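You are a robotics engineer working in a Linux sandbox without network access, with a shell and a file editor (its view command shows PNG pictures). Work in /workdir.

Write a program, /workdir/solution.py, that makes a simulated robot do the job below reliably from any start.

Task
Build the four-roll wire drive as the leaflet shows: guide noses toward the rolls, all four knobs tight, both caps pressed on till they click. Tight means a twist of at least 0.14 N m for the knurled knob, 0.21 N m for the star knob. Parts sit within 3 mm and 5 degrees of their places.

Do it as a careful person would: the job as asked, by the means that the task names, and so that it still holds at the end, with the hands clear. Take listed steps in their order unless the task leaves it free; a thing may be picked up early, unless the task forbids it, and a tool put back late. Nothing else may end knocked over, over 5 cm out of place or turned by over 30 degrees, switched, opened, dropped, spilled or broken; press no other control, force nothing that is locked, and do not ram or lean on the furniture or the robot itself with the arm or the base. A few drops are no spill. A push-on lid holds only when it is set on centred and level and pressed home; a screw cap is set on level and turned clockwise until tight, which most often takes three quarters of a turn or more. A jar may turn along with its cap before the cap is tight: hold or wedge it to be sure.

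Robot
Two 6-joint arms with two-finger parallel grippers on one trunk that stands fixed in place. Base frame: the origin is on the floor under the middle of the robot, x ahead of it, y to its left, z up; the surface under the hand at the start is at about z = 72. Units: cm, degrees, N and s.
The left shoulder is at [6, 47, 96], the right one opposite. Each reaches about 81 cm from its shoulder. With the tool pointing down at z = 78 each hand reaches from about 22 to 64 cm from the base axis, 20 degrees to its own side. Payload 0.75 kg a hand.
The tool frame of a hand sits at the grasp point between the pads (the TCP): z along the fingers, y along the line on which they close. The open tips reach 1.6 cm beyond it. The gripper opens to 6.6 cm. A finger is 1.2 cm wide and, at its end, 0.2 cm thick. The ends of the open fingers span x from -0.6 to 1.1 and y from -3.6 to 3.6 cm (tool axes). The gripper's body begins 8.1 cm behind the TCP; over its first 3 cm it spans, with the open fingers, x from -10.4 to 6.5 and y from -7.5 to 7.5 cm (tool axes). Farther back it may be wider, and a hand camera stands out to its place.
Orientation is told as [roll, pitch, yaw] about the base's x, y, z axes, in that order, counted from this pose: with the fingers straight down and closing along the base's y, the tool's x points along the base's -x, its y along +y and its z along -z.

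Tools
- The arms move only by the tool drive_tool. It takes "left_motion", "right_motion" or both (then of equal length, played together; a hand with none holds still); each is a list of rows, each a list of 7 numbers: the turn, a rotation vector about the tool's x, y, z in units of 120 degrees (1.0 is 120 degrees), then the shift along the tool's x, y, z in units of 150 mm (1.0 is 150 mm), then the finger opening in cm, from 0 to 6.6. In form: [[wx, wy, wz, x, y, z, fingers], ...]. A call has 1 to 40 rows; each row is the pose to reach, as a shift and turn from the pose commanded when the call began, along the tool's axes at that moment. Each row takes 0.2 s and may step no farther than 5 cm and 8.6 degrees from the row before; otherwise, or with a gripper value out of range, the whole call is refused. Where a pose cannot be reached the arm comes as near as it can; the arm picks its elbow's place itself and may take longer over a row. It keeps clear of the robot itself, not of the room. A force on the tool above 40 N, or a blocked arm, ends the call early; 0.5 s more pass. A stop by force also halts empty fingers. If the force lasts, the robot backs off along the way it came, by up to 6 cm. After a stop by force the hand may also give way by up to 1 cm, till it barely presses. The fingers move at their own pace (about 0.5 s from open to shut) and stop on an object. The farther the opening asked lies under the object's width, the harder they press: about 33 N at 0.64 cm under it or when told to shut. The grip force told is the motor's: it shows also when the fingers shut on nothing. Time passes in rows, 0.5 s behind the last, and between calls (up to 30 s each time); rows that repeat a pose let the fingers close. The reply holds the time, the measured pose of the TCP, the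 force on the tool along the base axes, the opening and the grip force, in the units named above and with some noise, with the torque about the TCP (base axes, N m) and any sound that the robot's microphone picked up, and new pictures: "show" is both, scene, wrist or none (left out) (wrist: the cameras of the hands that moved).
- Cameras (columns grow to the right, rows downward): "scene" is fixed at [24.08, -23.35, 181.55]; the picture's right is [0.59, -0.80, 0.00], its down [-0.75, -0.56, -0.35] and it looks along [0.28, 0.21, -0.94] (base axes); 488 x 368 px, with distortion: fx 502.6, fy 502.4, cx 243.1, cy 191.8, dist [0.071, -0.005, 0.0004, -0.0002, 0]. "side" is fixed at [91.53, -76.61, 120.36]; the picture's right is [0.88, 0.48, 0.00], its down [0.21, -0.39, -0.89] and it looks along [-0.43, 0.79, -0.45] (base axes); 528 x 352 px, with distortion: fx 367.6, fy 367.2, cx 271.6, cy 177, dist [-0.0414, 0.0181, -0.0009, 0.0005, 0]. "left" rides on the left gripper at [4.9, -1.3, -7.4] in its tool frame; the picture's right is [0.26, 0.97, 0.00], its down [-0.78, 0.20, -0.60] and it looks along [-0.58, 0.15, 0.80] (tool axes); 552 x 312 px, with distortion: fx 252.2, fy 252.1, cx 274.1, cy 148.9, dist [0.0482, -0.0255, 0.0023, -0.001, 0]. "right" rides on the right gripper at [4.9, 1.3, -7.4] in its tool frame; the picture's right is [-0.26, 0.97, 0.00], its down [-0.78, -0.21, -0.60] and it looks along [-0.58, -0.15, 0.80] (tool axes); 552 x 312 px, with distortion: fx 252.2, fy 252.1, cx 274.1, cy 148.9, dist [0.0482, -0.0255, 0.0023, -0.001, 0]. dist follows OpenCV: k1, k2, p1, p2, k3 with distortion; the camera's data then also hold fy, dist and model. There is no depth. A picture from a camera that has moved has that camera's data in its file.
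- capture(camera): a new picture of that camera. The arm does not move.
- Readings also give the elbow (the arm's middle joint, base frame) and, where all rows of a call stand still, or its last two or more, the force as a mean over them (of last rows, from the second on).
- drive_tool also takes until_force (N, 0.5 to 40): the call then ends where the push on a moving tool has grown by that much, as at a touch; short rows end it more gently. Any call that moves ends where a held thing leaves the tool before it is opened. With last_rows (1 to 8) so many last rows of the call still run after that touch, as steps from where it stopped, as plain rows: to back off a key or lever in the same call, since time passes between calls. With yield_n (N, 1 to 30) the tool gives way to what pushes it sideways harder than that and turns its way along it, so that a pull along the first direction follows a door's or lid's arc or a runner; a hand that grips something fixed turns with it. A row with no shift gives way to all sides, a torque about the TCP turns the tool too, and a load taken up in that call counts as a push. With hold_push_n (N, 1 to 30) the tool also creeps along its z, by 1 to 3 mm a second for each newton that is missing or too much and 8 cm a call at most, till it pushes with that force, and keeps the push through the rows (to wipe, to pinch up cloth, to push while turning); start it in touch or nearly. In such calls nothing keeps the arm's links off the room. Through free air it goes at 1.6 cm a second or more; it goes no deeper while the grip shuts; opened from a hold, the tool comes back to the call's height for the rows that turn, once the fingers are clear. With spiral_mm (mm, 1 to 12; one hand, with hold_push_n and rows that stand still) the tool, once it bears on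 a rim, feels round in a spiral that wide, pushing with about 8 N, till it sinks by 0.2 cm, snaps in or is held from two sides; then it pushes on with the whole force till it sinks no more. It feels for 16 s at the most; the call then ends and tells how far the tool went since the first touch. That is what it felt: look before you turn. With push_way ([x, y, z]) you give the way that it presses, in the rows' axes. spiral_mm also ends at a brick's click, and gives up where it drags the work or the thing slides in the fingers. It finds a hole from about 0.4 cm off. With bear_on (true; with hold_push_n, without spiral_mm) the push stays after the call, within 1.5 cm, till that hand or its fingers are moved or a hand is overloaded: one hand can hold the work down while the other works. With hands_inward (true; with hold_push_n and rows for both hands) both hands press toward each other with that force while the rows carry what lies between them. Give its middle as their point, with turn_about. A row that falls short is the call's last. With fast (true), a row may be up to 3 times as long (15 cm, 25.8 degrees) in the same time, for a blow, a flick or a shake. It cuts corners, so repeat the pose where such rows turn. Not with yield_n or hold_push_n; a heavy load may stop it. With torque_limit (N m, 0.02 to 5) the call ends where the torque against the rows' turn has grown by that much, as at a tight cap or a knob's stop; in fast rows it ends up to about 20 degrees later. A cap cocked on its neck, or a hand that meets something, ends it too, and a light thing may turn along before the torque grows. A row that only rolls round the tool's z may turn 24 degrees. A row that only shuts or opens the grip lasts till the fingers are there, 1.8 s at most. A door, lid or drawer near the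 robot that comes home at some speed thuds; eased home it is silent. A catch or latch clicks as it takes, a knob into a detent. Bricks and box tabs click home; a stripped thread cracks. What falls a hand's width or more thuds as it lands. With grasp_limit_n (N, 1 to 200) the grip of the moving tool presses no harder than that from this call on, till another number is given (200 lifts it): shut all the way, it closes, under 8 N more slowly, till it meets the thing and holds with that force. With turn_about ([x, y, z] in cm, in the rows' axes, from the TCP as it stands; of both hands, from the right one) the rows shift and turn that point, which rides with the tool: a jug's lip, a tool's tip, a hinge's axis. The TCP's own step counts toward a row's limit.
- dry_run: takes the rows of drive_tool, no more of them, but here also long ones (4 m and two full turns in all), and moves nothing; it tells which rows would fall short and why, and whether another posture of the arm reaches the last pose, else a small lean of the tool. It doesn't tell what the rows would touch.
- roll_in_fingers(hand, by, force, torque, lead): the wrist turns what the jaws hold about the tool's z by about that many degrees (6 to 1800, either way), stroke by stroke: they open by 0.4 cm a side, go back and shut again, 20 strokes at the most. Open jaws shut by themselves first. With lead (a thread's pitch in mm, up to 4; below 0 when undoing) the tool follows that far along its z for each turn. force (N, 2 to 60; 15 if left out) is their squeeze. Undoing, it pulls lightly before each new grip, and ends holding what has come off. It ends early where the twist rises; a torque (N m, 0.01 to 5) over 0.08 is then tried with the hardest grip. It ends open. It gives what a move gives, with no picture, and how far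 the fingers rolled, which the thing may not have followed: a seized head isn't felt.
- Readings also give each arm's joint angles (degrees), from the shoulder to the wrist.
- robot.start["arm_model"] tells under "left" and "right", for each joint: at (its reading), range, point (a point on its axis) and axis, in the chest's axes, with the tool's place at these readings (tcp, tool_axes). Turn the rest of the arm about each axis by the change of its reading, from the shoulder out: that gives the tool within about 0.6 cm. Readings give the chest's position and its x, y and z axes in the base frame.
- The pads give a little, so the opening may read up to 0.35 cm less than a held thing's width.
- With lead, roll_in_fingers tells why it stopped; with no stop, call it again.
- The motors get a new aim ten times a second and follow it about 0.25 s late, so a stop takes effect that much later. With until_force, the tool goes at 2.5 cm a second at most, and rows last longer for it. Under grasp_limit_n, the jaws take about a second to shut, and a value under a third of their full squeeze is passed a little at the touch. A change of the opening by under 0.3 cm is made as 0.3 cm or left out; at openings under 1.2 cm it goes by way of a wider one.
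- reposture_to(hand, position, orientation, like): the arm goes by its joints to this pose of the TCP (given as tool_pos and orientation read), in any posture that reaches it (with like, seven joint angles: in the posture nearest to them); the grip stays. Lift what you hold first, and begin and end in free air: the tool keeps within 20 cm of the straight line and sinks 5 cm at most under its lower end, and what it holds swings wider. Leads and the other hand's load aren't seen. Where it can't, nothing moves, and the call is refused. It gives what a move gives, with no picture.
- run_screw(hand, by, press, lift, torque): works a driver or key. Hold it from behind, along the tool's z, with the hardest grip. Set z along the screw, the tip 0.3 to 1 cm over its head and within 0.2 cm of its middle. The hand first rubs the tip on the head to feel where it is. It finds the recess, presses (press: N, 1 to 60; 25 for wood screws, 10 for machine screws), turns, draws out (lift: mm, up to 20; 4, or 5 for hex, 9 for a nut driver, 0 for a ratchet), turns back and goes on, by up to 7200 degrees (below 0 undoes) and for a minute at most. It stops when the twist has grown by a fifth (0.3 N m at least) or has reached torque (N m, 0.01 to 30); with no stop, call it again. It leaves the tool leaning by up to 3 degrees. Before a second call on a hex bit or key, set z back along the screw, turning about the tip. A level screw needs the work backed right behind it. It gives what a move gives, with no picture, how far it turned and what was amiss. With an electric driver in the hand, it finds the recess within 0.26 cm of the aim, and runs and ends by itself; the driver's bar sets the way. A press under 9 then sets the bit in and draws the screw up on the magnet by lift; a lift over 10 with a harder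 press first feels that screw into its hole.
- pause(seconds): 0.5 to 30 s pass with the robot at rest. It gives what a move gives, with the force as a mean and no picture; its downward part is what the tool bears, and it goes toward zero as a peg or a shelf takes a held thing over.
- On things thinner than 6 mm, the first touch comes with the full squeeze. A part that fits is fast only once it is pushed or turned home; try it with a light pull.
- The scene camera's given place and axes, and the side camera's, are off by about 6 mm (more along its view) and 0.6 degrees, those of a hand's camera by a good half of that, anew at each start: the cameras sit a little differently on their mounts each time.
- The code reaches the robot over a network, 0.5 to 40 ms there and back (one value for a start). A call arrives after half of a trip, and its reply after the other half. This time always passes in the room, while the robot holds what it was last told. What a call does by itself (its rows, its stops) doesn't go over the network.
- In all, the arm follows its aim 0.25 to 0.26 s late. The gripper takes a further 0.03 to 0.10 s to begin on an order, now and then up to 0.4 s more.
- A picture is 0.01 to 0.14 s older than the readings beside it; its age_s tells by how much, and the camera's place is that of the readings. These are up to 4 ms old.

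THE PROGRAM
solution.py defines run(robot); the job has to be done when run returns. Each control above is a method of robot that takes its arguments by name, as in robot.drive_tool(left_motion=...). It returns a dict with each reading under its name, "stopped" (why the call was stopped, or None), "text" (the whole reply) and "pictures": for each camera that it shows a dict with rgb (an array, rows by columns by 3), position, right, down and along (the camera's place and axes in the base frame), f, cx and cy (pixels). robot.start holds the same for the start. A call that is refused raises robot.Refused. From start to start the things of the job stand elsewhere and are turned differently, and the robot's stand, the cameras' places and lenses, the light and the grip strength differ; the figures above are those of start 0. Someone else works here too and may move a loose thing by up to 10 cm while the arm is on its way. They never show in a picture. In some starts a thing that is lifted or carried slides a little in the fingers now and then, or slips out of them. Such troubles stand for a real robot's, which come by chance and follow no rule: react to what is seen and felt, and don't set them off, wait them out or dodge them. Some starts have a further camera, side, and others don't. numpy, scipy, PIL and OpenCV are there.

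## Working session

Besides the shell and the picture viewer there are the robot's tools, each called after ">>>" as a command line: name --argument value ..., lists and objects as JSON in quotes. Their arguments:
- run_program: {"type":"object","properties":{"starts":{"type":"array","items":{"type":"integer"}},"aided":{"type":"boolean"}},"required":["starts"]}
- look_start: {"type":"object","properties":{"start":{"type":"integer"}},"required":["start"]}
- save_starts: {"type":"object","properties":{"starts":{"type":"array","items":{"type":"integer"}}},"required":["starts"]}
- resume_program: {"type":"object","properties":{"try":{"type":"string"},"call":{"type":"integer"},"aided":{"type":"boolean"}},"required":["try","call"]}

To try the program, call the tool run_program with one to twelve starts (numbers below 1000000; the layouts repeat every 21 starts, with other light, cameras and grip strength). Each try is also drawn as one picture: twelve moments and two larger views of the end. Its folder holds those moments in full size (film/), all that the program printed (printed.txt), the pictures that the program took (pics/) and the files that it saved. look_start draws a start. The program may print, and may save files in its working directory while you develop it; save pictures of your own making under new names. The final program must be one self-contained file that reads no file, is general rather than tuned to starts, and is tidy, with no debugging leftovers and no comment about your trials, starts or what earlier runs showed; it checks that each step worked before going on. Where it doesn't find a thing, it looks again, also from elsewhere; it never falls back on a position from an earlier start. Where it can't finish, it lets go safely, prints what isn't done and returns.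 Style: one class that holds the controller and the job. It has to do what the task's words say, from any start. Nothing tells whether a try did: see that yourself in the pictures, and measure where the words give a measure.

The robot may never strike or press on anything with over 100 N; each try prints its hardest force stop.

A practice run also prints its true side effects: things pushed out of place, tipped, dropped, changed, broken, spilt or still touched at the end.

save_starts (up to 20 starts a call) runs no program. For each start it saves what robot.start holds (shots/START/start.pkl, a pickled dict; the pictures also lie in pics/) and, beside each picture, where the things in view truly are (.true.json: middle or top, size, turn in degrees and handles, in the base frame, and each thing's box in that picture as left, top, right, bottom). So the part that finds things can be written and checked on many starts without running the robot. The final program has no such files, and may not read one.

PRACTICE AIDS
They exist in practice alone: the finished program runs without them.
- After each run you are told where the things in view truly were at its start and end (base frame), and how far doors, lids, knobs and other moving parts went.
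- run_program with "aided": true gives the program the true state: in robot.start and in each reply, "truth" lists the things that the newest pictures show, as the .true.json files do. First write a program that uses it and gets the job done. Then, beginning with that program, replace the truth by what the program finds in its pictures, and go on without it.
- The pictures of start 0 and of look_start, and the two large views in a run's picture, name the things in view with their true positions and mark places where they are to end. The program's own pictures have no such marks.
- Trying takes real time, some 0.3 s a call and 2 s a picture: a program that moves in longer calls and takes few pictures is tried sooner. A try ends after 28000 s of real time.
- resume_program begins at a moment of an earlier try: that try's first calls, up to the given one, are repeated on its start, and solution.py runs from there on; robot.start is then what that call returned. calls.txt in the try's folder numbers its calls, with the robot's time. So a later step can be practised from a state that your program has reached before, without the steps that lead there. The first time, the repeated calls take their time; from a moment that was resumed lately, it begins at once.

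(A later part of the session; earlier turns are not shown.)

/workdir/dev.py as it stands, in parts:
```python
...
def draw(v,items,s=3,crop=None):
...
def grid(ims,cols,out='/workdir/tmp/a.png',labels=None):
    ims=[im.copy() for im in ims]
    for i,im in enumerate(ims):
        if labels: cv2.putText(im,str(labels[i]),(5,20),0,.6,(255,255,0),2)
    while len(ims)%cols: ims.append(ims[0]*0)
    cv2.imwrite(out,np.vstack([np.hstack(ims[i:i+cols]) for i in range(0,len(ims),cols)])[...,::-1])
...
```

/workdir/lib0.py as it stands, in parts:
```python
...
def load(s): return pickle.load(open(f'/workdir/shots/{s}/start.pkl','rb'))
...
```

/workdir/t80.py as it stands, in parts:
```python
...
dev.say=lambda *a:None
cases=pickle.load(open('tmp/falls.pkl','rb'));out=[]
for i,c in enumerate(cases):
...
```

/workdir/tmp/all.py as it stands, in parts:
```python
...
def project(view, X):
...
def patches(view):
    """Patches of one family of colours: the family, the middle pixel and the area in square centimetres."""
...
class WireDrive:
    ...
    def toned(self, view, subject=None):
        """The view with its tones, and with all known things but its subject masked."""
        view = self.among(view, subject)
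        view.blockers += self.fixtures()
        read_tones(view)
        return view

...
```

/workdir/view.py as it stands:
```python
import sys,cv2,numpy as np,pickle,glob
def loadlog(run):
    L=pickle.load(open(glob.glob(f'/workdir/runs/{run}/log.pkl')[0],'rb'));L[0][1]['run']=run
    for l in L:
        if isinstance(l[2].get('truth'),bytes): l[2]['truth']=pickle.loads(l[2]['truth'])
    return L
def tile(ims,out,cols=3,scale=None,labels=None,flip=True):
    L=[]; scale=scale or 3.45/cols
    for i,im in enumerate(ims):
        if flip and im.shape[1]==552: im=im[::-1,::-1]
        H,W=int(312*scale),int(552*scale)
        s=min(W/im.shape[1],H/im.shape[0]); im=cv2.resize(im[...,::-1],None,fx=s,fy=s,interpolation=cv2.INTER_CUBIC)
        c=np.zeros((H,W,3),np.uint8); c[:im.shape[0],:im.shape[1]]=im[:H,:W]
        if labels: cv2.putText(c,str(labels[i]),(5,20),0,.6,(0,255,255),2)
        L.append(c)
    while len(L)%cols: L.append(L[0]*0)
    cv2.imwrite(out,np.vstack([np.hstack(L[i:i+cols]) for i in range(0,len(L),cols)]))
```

```bash
cd /workdir && cat > t81.py <<'E'
import dev,sys,pickle,time
from dev import *
dev.say=lambda *a:None
cases=pickle.load(open('tmp/falls.pkl','rb'));ims=[];lab=[]
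for i in map(int,sys.argv[1].split(',')):
    c=cases[i];name=c['name'];W=WireDrive.__new__(WireDrive);vars(W).update(c['W']);v=W.toned(c['views'][0]);p=np.array(c['t0']['centre'])
    ims.append(draw(v,[],3,(p,110)));v2=SimpleNamespace(**vars(v));v2.rgb=v.rgb*(.3+.7*v.open[...,None]);v2.rgb[v.thing]=v2.rgb[v.thing]*.6+(0,100,0);ims.append(draw(v2,[],3,(p,110)));lab+=[f'{i} {name}','']
    print(i,[(f[0],'%.1f'%a) for f,m,a in patches(v) if np.linalg.norm(m-project(v,p))<25])
grid(ims,8,labels=lab)
E
python t81.py 8,16,26,44,63,73,82,11,28,46,65,74,18,19,31,47
```

```text
8 [('inlet', '1.6'), ('inlet', '1.4'), ('outlet', '0.2'), ('outlet', '1.1'), ('outlet', '0.4')]
16 [('inlet', '2.1'), ('inlet', '0.5'), ('inlet', '0.3'), ('outlet', '4.0'), ('drive', '0.7')]
26 [('inlet', '2.5'), ('inlet', '0.3'), ('inlet', '0.9'), ('outlet', '5.9'), ('drive', '0.6')]
44 [('inlet', '0.6'), ('inlet', '0.3'), ('drive', '0.2'), ('drive', '1.6')]
63 [('inlet', '1.8'), ('inlet', '0.3'), ('outlet', '1.0'), ('outlet', '0.2'), ('outlet', '0.2'), ('outlet', '0.6'), ('drive', '0.8')]
73 [('inlet', '6.0'), ('outlet', '0.3'), ('outlet', '1.6'), ('outlet', '0.6')]
82 [('inlet', '0.6'), ('inlet', '0.5'), ('inlet', '0.5'), ('outlet', '1.8'), ('drive', '0.8'), ('drive', '0.4')]
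11 [('inlet', '2.3'), ('outlet', '0.6')]
28 [('inlet', '1.4')]
46 [('inlet', '0.6'), ('inlet', '0.5')]
65 [('inlet', '0.4'), ('inlet', '1.8')]
74 [('inlet', '2.0')]
18 []
19 []
31 []
47 []
```

```bash
cd /workdir && ls && wc -l src/* && cat t81.py && cat t80.py
```

```text
base.py
chk.py
crop.py
dev.py
ed1.py
ed2.py
ed3.py
ed4.py
ed5.py
ed6.py
exp.py
exp2.py
exp3.py
exp30.py
exp31.py
exp4.py
full.py
kin.py
lib0.py
lint.py
mk.py
mont.py
old
pics
pm.py
pp.py
runs
seg.sh
shots
solution.py
src
start0
t10.py
t11.py
t12.py
t13.py
t14.py
t15.py
t16.py
t17.py
t18.py
t19.py
t2.py
t20.py
t21.py
t22.py
t23.py
t24.py
t25.py
t26.py
t3.py
t30.py
t31.py
t32.py
t33.py
t34.py
t35.py
t36.py
t37.py
t38.py
t40.py
t41.py
t42.py
t43.py
t44.py
t45.py
t46.py
t47.py
t48.py
t49.py
t5.py
t50.py
t51.py
t52.py
t53.py
t6.py
t60.py
t61.py
t62.py
t63.py
t64.py
t65.py
t66.py
t67.py
t68.py
t69.py
t7.py
t70.py
t71.py
t72.py
t73.py
t74.py
t75.py
t76.py
t77.py
t78.py
t79.py
t8.py
t80.py
t81.py
t9.py
tmp
view.py
vis.py
vw.py
   143 src/a_geom.py
   200 src/b_vis.py
   316 src/c_shape.py
   174 src/d_spot.py
   357 src/e_core.py
   177 src/f_plan.py
   589 src/g_job.py
    48 src/x_dev.py
  2004 total
import dev,sys,pickle,time
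from dev import *
dev.say=lambda *a:None
cases=pickle.load(open('tmp/falls.pkl','rb'));ims=[];lab=[]
for i in map(int,sys.argv[1].split(',')):
    c=cases[i];name=c['name'];W=WireDrive.__new__(WireDrive);vars(W).update(c['W']);v=W.toned(c['views'][0]);p=np.array(c['t0']['centre'])
    ims.append(draw(v,[],3,(p,110)));v2=SimpleNamespace(**vars(v));v2.rgb=v.rgb*(.3+.7*v.open[...,None]);v2.rgb[v.thing]=v2.rgb[v.thing]*.6+(0,100,0);ims.append(draw(v2,[],3,(p,110)));lab+=[f'{i} {name}','']
    print(i,[(f[0],'%.1f'%a) for f,m,a in patches(v) if np.linalg.norm(m-project(v,p))<25])
grid(ims,8,labels=lab)
import dev,sys,pickle,time
from dev import *
dev.say=lambda *a:None
cases=pickle.load(open('tmp/falls.pkl','rb'));out=[]
for i,c in enumerate(cases):
    name=c['name'];W=WireDrive.__new__(WireDrive);vars(W).update(c['W']);t0=time.time();v=W.toned(c['views'][0]);p=np.array(c['t0']['centre'])
    cl=spot_parts(v,{name},True);near=[s for s,n,T in cl if np.linalg.norm(middle_of(n,T)[:2]-p[:2])<2.5];far=[s for s,n,T in cl if np.linalg.norm(middle_of(n,T)[:2]-p[:2])>=2.5]
    vis=in_frame(v,p[None])[0] and sample(np.uint8(v.open),project(v,p[None,None]),0)[0,0]
    out.append('%d%s%d:%.2f%s%s'%(i,name[:3],c['t0']['tilt'],max(near,default=0),'/%.2f'%max(far) if far and max(far)>.04 else '','' if vis else '(hid)'))
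print(' '.join(out),time.time()-t0)
```

View /workdir/tmp/a.png

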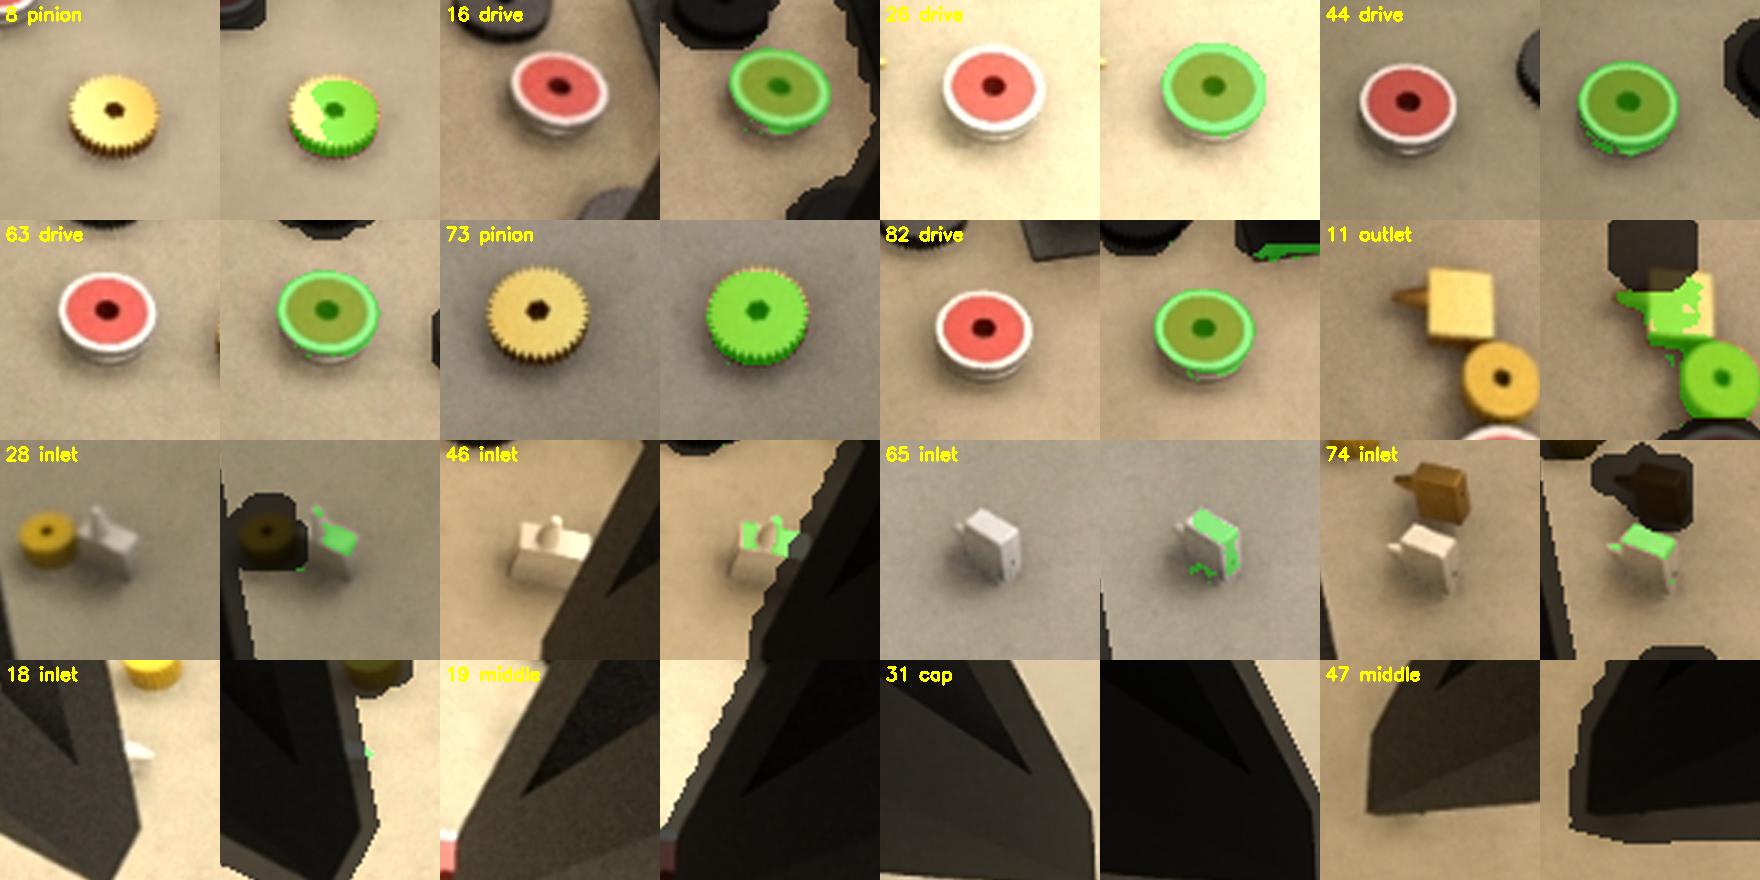

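```bash
cd /workdir && cat src/a_geom.py src/b_vis.py
```

```text
"""Builds the four-roll wire drive with two soft arms and their hand cameras."""
from collections import Counter
from types import SimpleNamespace

import cv2
import numpy as np
from scipy.optimize import least_squares
from scipy.spatial import ConvexHull
from scipy.spatial.distance import cdist
from scipy.spatial.transform import Rotation

DEG = np.pi / 180
UP = np.array([0, 0, 1.])
DOWN_AXES = np.diag([-1., 1, -1])
LINK_TO_TOOL = np.array([[0, 0, 1.], [0, 1, 0], [-1, 0, 0]])
TABLE = 72.


# ---------------------------------------------------------------- poses and arm kinematics

def about(axis, angle):
    """Rotation about the x, y or z axis (0, 1, 2)."""
    i, j = (axis + 1) % 3, (axis + 2) % 3
    R = np.eye(3)
    R[i, i] = R[j, j] = np.cos(angle)
    R[j, i] = np.sin(angle)
    R[i, j] = -R[j, i]
    return R


def pose(p=(0, 0, 0), R=None):
    T = np.eye(4)
    T[:3, 3] = p
    if R is not None:
        T[:3, :3] = R
    return T


def flat(x, y, z, yaw=0.):
    return pose((x, y, z), about(2, yaw))


def inv(T):
    return pose(-T[:3, :3].T @ T[:3, 3], T[:3, :3].T)


def apply(T, X):
    return np.asarray(X, float) @ T[:3, :3].T + T[:3, 3]


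def lifted(T, dz):
    return pose((0, 0, dz)) @ T


def step(d):
    """Pose of a six-vector: shift and rotation vector."""
    return pose(d[:3], Rotation.from_rotvec(d[3:]).as_matrix())


def gap(A, B):
    """Six-vector from pose A to pose B, in A's axes."""
    D = inv(A) @ B
    return np.r_[D[:3, 3], Rotation.from_matrix(D[:3, :3]).as_rotvec()]


def blend(A, B, t):
    return A @ step(gap(A, B) * t)


def yaw_of(T):
    return np.arctan2(T[1, 0] - T[0, 1], T[0, 0] + T[1, 1])


def wrap(angle, period=2 * np.pi):
    return (angle + period / 2) % period - period / 2


def hand_axes(heading, tilt):
    """Tool axes with the fingers closing level and leaning forward along the heading."""
    return about(2, heading) @ about(1, -tilt) @ DOWN_AXES


def heading_of(tool):
    return np.arctan2(-tool[0, 1], tool[1, 1])


def forward(arm, q, jacobian=False):
    """Tool pose for waist, shoulder, elbow, forearm roll, wrist pitch and tool roll."""
    R, p, axes, points = np.eye(3), arm.shoulder, [], []
    for axis, angle, length in zip((2, 1, 1, 0, 1, 0), q, arm.links):
        axes.append(R[:, axis])
        points.append(p)
        R = R @ about(axis, angle)
        p = p + R[:, 0] * length
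    T = pose(p, R @ LINK_TO_TOOL)
    if not jacobian:
        return T
    return T, np.vstack([np.cross(axes, p - np.array(points)).T, np.transpose(axes)])


def inverse(arm, T):
    """Elbow-up joint angles for a tool pose; out of reach, the elbow comes out straight."""
    _, upper, fore, _, _, hand = arm.links
    d = T[:3, 3] - hand * T[:3, 2] - arm.shoulder
    D = np.linalg.norm(d)
    waist = np.arctan2(d[1], d[0])
    elbow = np.arccos(np.clip((D * D - upper ** 2 - fore ** 2) / (2 * upper * fore), -1, 1))
    shoulder = -np.arcsin(d[2] / D) - np.arctan2(fore * np.sin(elbow), upper + fore * np.cos(elbow))
    M = (about(2, waist) @ about(1, shoulder + elbow)).T @ T[:3, :3] @ LINK_TO_TOOL.T
    return np.array([waist, shoulder, elbow, np.arctan2(M[1, 0], -M[2, 0]),
                     np.arccos(np.clip(M[0, 0], -1, 1)), np.arctan2(M[0, 1], M[0, 2])])


def tool_at(arm, q):
    """Where the tool truly is at the joint readings q."""
    return pose(arm.shift) @ forward(arm, q + arm.offset)


def joints_for(arm, T):
    """Joint readings at which the tool truly is at the pose T."""
    return inverse(arm, pose(-arm.shift) @ T) - arm.offset


def reach_margin(q):
    """Degrees that the joints keep from their limits and from the wrist's singularity."""
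    _, shoulder, elbow, roll, pitch, twist = q / DEG
    return min(-9.5 - shoulder, (elbow - 8) / 2, (pitch - 12) / 2, (120 - pitch) / 2, 150 - elbow,
               (150 - abs(roll)) / 4, (170 - abs(twist)) / 4)


def read_pose(reply, name):
    R = Rotation.from_euler('xyz', reply[name + '_orientation'], degrees=True).as_matrix()
    return pose(reply[name + '_tool_pos'], R @ DOWN_AXES)


def ease(n):
    t = np.arange(1, n + 1) / n
    return t * t * (3 - 2 * t)


def glide_in(n):
    """Even steps from 0 to 1, with the first and the last at half their length."""
    return np.minimum((np.arange(n) + .5) / (n - 1), 1)


# ---------------------------------------------------------------- pictures and edge fitting
# An edge model is an array of rows: a point, the edge's direction, and the way to its darker side.

def make_view(picture, T=None):
    if T is None:
        u, _, v = np.linalg.svd(np.transpose([picture['right'], picture['down'], picture['along']]))
        T = pose(picture['position'], u @ v)
    rgb = np.asarray(picture['rgb'], np.float32)
    return SimpleNamespace(
        T=T, rgb=rgb, light=cv2.GaussianBlur((rgb / 255) ** 2.2, (0, 0), .6), size=np.array(rgb.shape[1::-1]),
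        focal=np.array([picture['f'], picture.get('fy', picture['f'])]),
        centre=np.array([picture['cx'], picture['cy']]),
        dist=np.array(picture.get('dist', [0] * 5), float), blockers=[], free=np.ones(rgb.shape[:2], bool))


def project(view, X):
    Y = (np.asarray(X, float) - view.T[:3, 3]) @ view.T[:3, :3]
    z = np.maximum(Y[..., 2], .05)
    x, y, k = Y[..., 0] / z, Y[..., 1] / z, view.dist
    r = np.minimum(x * x + y * y, 2.2)
    d = 1 + r * (k[0] + r * (k[1] + r * k[4]))
    return np.stack([x * d + 2 * k[2] * x * y + k[3] * (r + 2 * x * x),
                     y * d + 2 * k[3] * x * y + k[2] * (r + 2 * y * y)], -1) * view.focal + view.centre


def rays(view, pixels):
    K = np.array([[view.focal[0], 0, view.centre[0]], [0, view.focal[1], view.centre[1]], [0, 0, 1]])
    n = cv2.undistortPoints(np.array(pixels, float).reshape(-1, 1, 2), K, view.dist).reshape(-1, 2)
    d = np.c_[n, np.ones(len(n))] @ view.T[:3, :3].T
    return d / np.linalg.norm(d, axis=1)[:, None]


def sample(image, pixels, how=cv2.INTER_CUBIC):
    m = pixels.astype(np.float32)
    return cv2.remap(image, m[..., 0], m[..., 1], how, borderMode=cv2.BORDER_REPLICATE)


def in_frame(view, X, margin=3):
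    u = project(view, X)
    ahead = (X - view.T[:3, 3]) @ view.T[:3, 2] > 1
    return ahead & (u > margin).all(-1) & (u < view.size - 1 - margin).all(-1)


def hidden(X, eye, solids):
    """Which points lie behind one of the convex solids (rows of outward planes) as seen from the eye."""
    out = np.zeros(len(X), bool)
    for S in solids:
        a, b = (eye - X) @ S[:, :3].T, -S[:, 3] - X @ S[:, :3].T
        t = b / np.where(np.abs(a) < 1e-9, 1e-9, a)
        out |= np.maximum(np.where(a < 0, t, -1).max(1), 0) < np.minimum(np.where(a >= 0, t, 2).min(1), 1)
    return out


def circle(r, n=16, x=0., y=0., start=0.):
    a = start + np.arange(n) * 2 * np.pi / n
    return np.c_[x + r * np.cos(a), y + r * np.sin(a)]


def rectangle(a, b, x=0., y=0.):
    return np.array([[x - a, y - b], [x + a, y - b], [x + a, y + b], [x - a, y + b]])


def prism(outline, z0, z1, shrink=.03):
    e = np.roll(outline, -1, 0) - outline
    n = np.c_[e[:, 1], -e[:, 0]] / np.linalg.norm(e, axis=1)[:, None]
    sides = np.c_[n, np.zeros(len(n)), shrink - (n * outline).sum(1)]
    return np.vstack([sides, [0, 0, 1, shrink - z1], [0, 0, -1, z0 + shrink]])


def line(a, b, n, dark=(0, 0, 0)):
    a, b = np.array(a, float), np.array(b, float)
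    t = (.1 + .8 * (np.arange(n) + .5) / n)[:, None]
    return np.c_[a + (b - a) * t, np.tile(np.r_[(b - a) / np.linalg.norm(b - a), dark], (n, 1))]


def arc(r, z, n, middle=0., half=np.pi, x=0., y=0., out=0, up=0):
    a = middle + half * (2 * (np.arange(n) + .5) / n - 1)
    c, s, o = np.cos(a), np.sin(a), np.ones(n)
    return np.c_[x + r * c, y + r * s, z * o, -s, c, 0 * o, out * c, out * s, up * o]


def flanks(r, z0, z1, n, eye, x=0., y=0., out=0):
    """The two outlines of an upright cylinder."""
    a = np.arctan2(eye[1] - y, eye[0] - x)
    h = np.arccos(min(1, r / np.hypot(eye[0] - x, eye[1] - y)))
    ways = [np.array([np.cos(b), np.sin(b), 0]) for b in (a - h, a + h)]
    return np.vstack([line((x, y, z0) + r * w, (x, y, z1) + r * w, n, out * w) for w in ways])


def visible_edges(view, model, T):
    """Model edges that the view can see, in the model's frame."""
    eye = apply(inv(T), view.T[:3, 3])
    E, solids = model(eye)
    X = apply(T, E[:, :3])
    return E[in_frame(view, X) & ~hidden(E[:, :3], eye, solids) & ~hidden(X, view.T[:3, 3], view.blockers)]


def edge_pixels(view, E, T):
    u = project(view, apply(T, E[:, :3]))
    t = project(view, apply(T, E[:, :3] + .01 * E[:, 3:6])) - u
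    t /= np.linalg.norm(t, axis=1)[:, None] + 1e-12
    return u, t, np.c_[t[:, 1], -t[:, 0]]


def match_edges(view, E, T, reach):
    """For each model edge: the nearest picture edge across it, the normal, and whether there is one."""
    u, t, n = edge_pixels(view, E, T)
    s = np.arange(-reach - 1, reach + 1.01, .5)
    P = sum(sample(view.light, u[:, None] + n[:, None] * s[:, None] + t[:, None] * k) for k in (-1, 0, 1)) / 3
    d, s = P[:, 2:] - P[:, :-2], s[1:-1]
    g = np.linalg.norm(d, axis=2)
    contrast = (g / (np.linalg.norm(P[:, 1:-1], axis=2) + .04))[:, 1:-1]
    darker = ((project(view, apply(T, E[:, :3] + .01 * E[:, 6:9])) - u) * n).sum(1)
    peak = (g[:, 1:-1] >= g[:, 2:]) & (g[:, 1:-1] > g[:, :-2]) & (contrast > .026)
    peak &= d[:, 1:-1].sum(2) * np.sign(darker)[:, None] <= 0
    score = np.where(peak, np.sqrt(contrast) * np.exp(-.5 * (s[1:-1] / (.6 * reach)) ** 2), 0)
    i, k, found = score.argmax(1) + 1, np.arange(len(u)), score.max(1) > 0
    a, b, c = g[k, i - 1], g[k, i], g[k, i + 1]
    offset = s[i] + .25 * (a - c) / np.minimum(a - 2 * b + c, -1e-9)
    return u + n * (offset * found)[:, None], n, found


def fit_pose(views, model, T, sigma, reaches=(4, 3, 2), prior=None):
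    """Pose that puts a model's edges on those of the pictures. The prior's spread is given along the model's axes,
    or as a matrix whose columns are its independent errors."""
    prior, weight = T if prior is None else prior, np.linalg.inv(np.diag(sigma) if np.ndim(sigma) == 1 else sigma)
    nudges = [step(k * 1e-4) for k in np.eye(6)]
    fit = SimpleNamespace(T=T, share=0., count=0, rows=np.zeros((1, 7)))
    for reach in reaches:
        matches = [(v, E, *match_edges(v, E, T, reach))
                   for v in views for E in [visible_edges(v, model, T)] if len(E)]
        if not matches:
            return fit
        found = np.hstack([m[4] for m in matches])
        blur = np.hstack([14 / ((apply(T, E[:, :3]) - v.T[:3, 3]) @ v.T[:3, 2]) for v, E, *_ in matches]).clip(1)
        for _ in range(3):
            across = [np.hstack([((project(v, apply(M, E[:, :3])) - u) * n).sum(1) for v, E, u, n, _ in matches])
                      for M in [T] + [T @ N for N in nudges]]
            e, J = -across[0], (np.array(across[1:]) - across[0]).T / 1e-4
            w = np.sqrt(found / (1 + (e / blur / (.25 * reach)) ** 2)) / (.5 * blur)
            A = np.vstack([J * w[:, None], weight])
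            d = np.linalg.lstsq(A, np.r_[e * w, weight @ gap(T, prior)], rcond=None)[0]
            T, e = T @ step(d), e - J @ d
    good = np.split(found & (np.abs(e) < .9 * blur), np.cumsum([len(m[1]) for m in matches])[:-1])
    return SimpleNamespace(T=T, share=min((g.sum() + 1) / (len(g) + 2) for g in good), count=len(e),
                           rows=np.c_[J, e] * w[:, None])


def edge_field(view):
    """Edge directions of a picture as doubled angles, weighted by a saturating strength."""
    if not hasattr(view, 'field'):
        image = cv2.GaussianBlur(view.rgb, (0, 0), 1.)
        scale = 8 * (np.linalg.norm(image, axis=2, keepdims=True) + 40)
        gx, gy = cv2.Sobel(image, cv2.CV_32F, 1, 0) / scale, cv2.Sobel(image, cv2.CV_32F, 0, 1) / scale
        xx, xy, yy = (gx * gx).sum(2), (gx * gy).sum(2), (gy * gy).sum(2)
        m = np.sqrt(xx + yy) + 1e-6
        view.field = np.dstack([xx - yy, 2 * xy]) * (view.free / (m + .02) / m)[..., None].astype(np.float32)
    return view.field


def best_shift(view, E, T, reach):
    """Picture shift that lays most model edges on picture edges, and its score."""
    u, _, n = edge_pixels(view, E, T)
    field = np.pad(edge_field(view), ((reach, reach), (reach, reach), (0, 0)))
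    w = 2 * reach + 1
    score = np.zeros((w, w), np.float32)
    for (x, y), (nx, ny) in zip(np.round(u).astype(int), n):
        score += field[y:y + w, x:x + w] @ np.float32([nx * nx - ny * ny, 2 * nx * ny])
    row, column = np.unravel_index(score.argmax(), score.shape)
    return np.array([column, row]) - reach, score.max() / (len(u) + 10)


def search_pose(view, model, guesses, reach):
    """The guessed poses, each swung about the camera onto the picture's edges, best first."""
    eye, ranked = view.T[:3, 3], []
    for T in guesses:
        E = visible_edges(view, model, T)
        if len(E) >= 10:
            shift, score = best_shift(view, E, T, reach)
            u = project(view, apply(T, E[:, :3])).mean(0)
            swing = step(np.r_[eye, np.cross(*rays(view, [u, u + shift]))]) @ pose(-eye)
            ranked.append((score, swing @ T))
    return [T for _, T in sorted(ranked, key=lambda entry: -entry[0])]


def best_fit(fits):
    return max(fits, key=lambda fit: fit.share, default=SimpleNamespace(T=np.eye(4), share=0., count=0))


def condense(fit, errors):
    """A fit as seven-column rows [A | b] with cost |A d - b|, loosened by the model's own errors (columns)."""
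    rows = np.linalg.qr(fit.rows, mode='r')[:6]
    A = rows[:, :6] @ errors
    return np.linalg.solve(np.linalg.cholesky(np.eye(len(rows)) + A @ A.T), rows)


def spread(shift, turn):
    return np.r_[np.broadcast_to(shift, 3), np.broadcast_to(turn, 3) * DEG]
```

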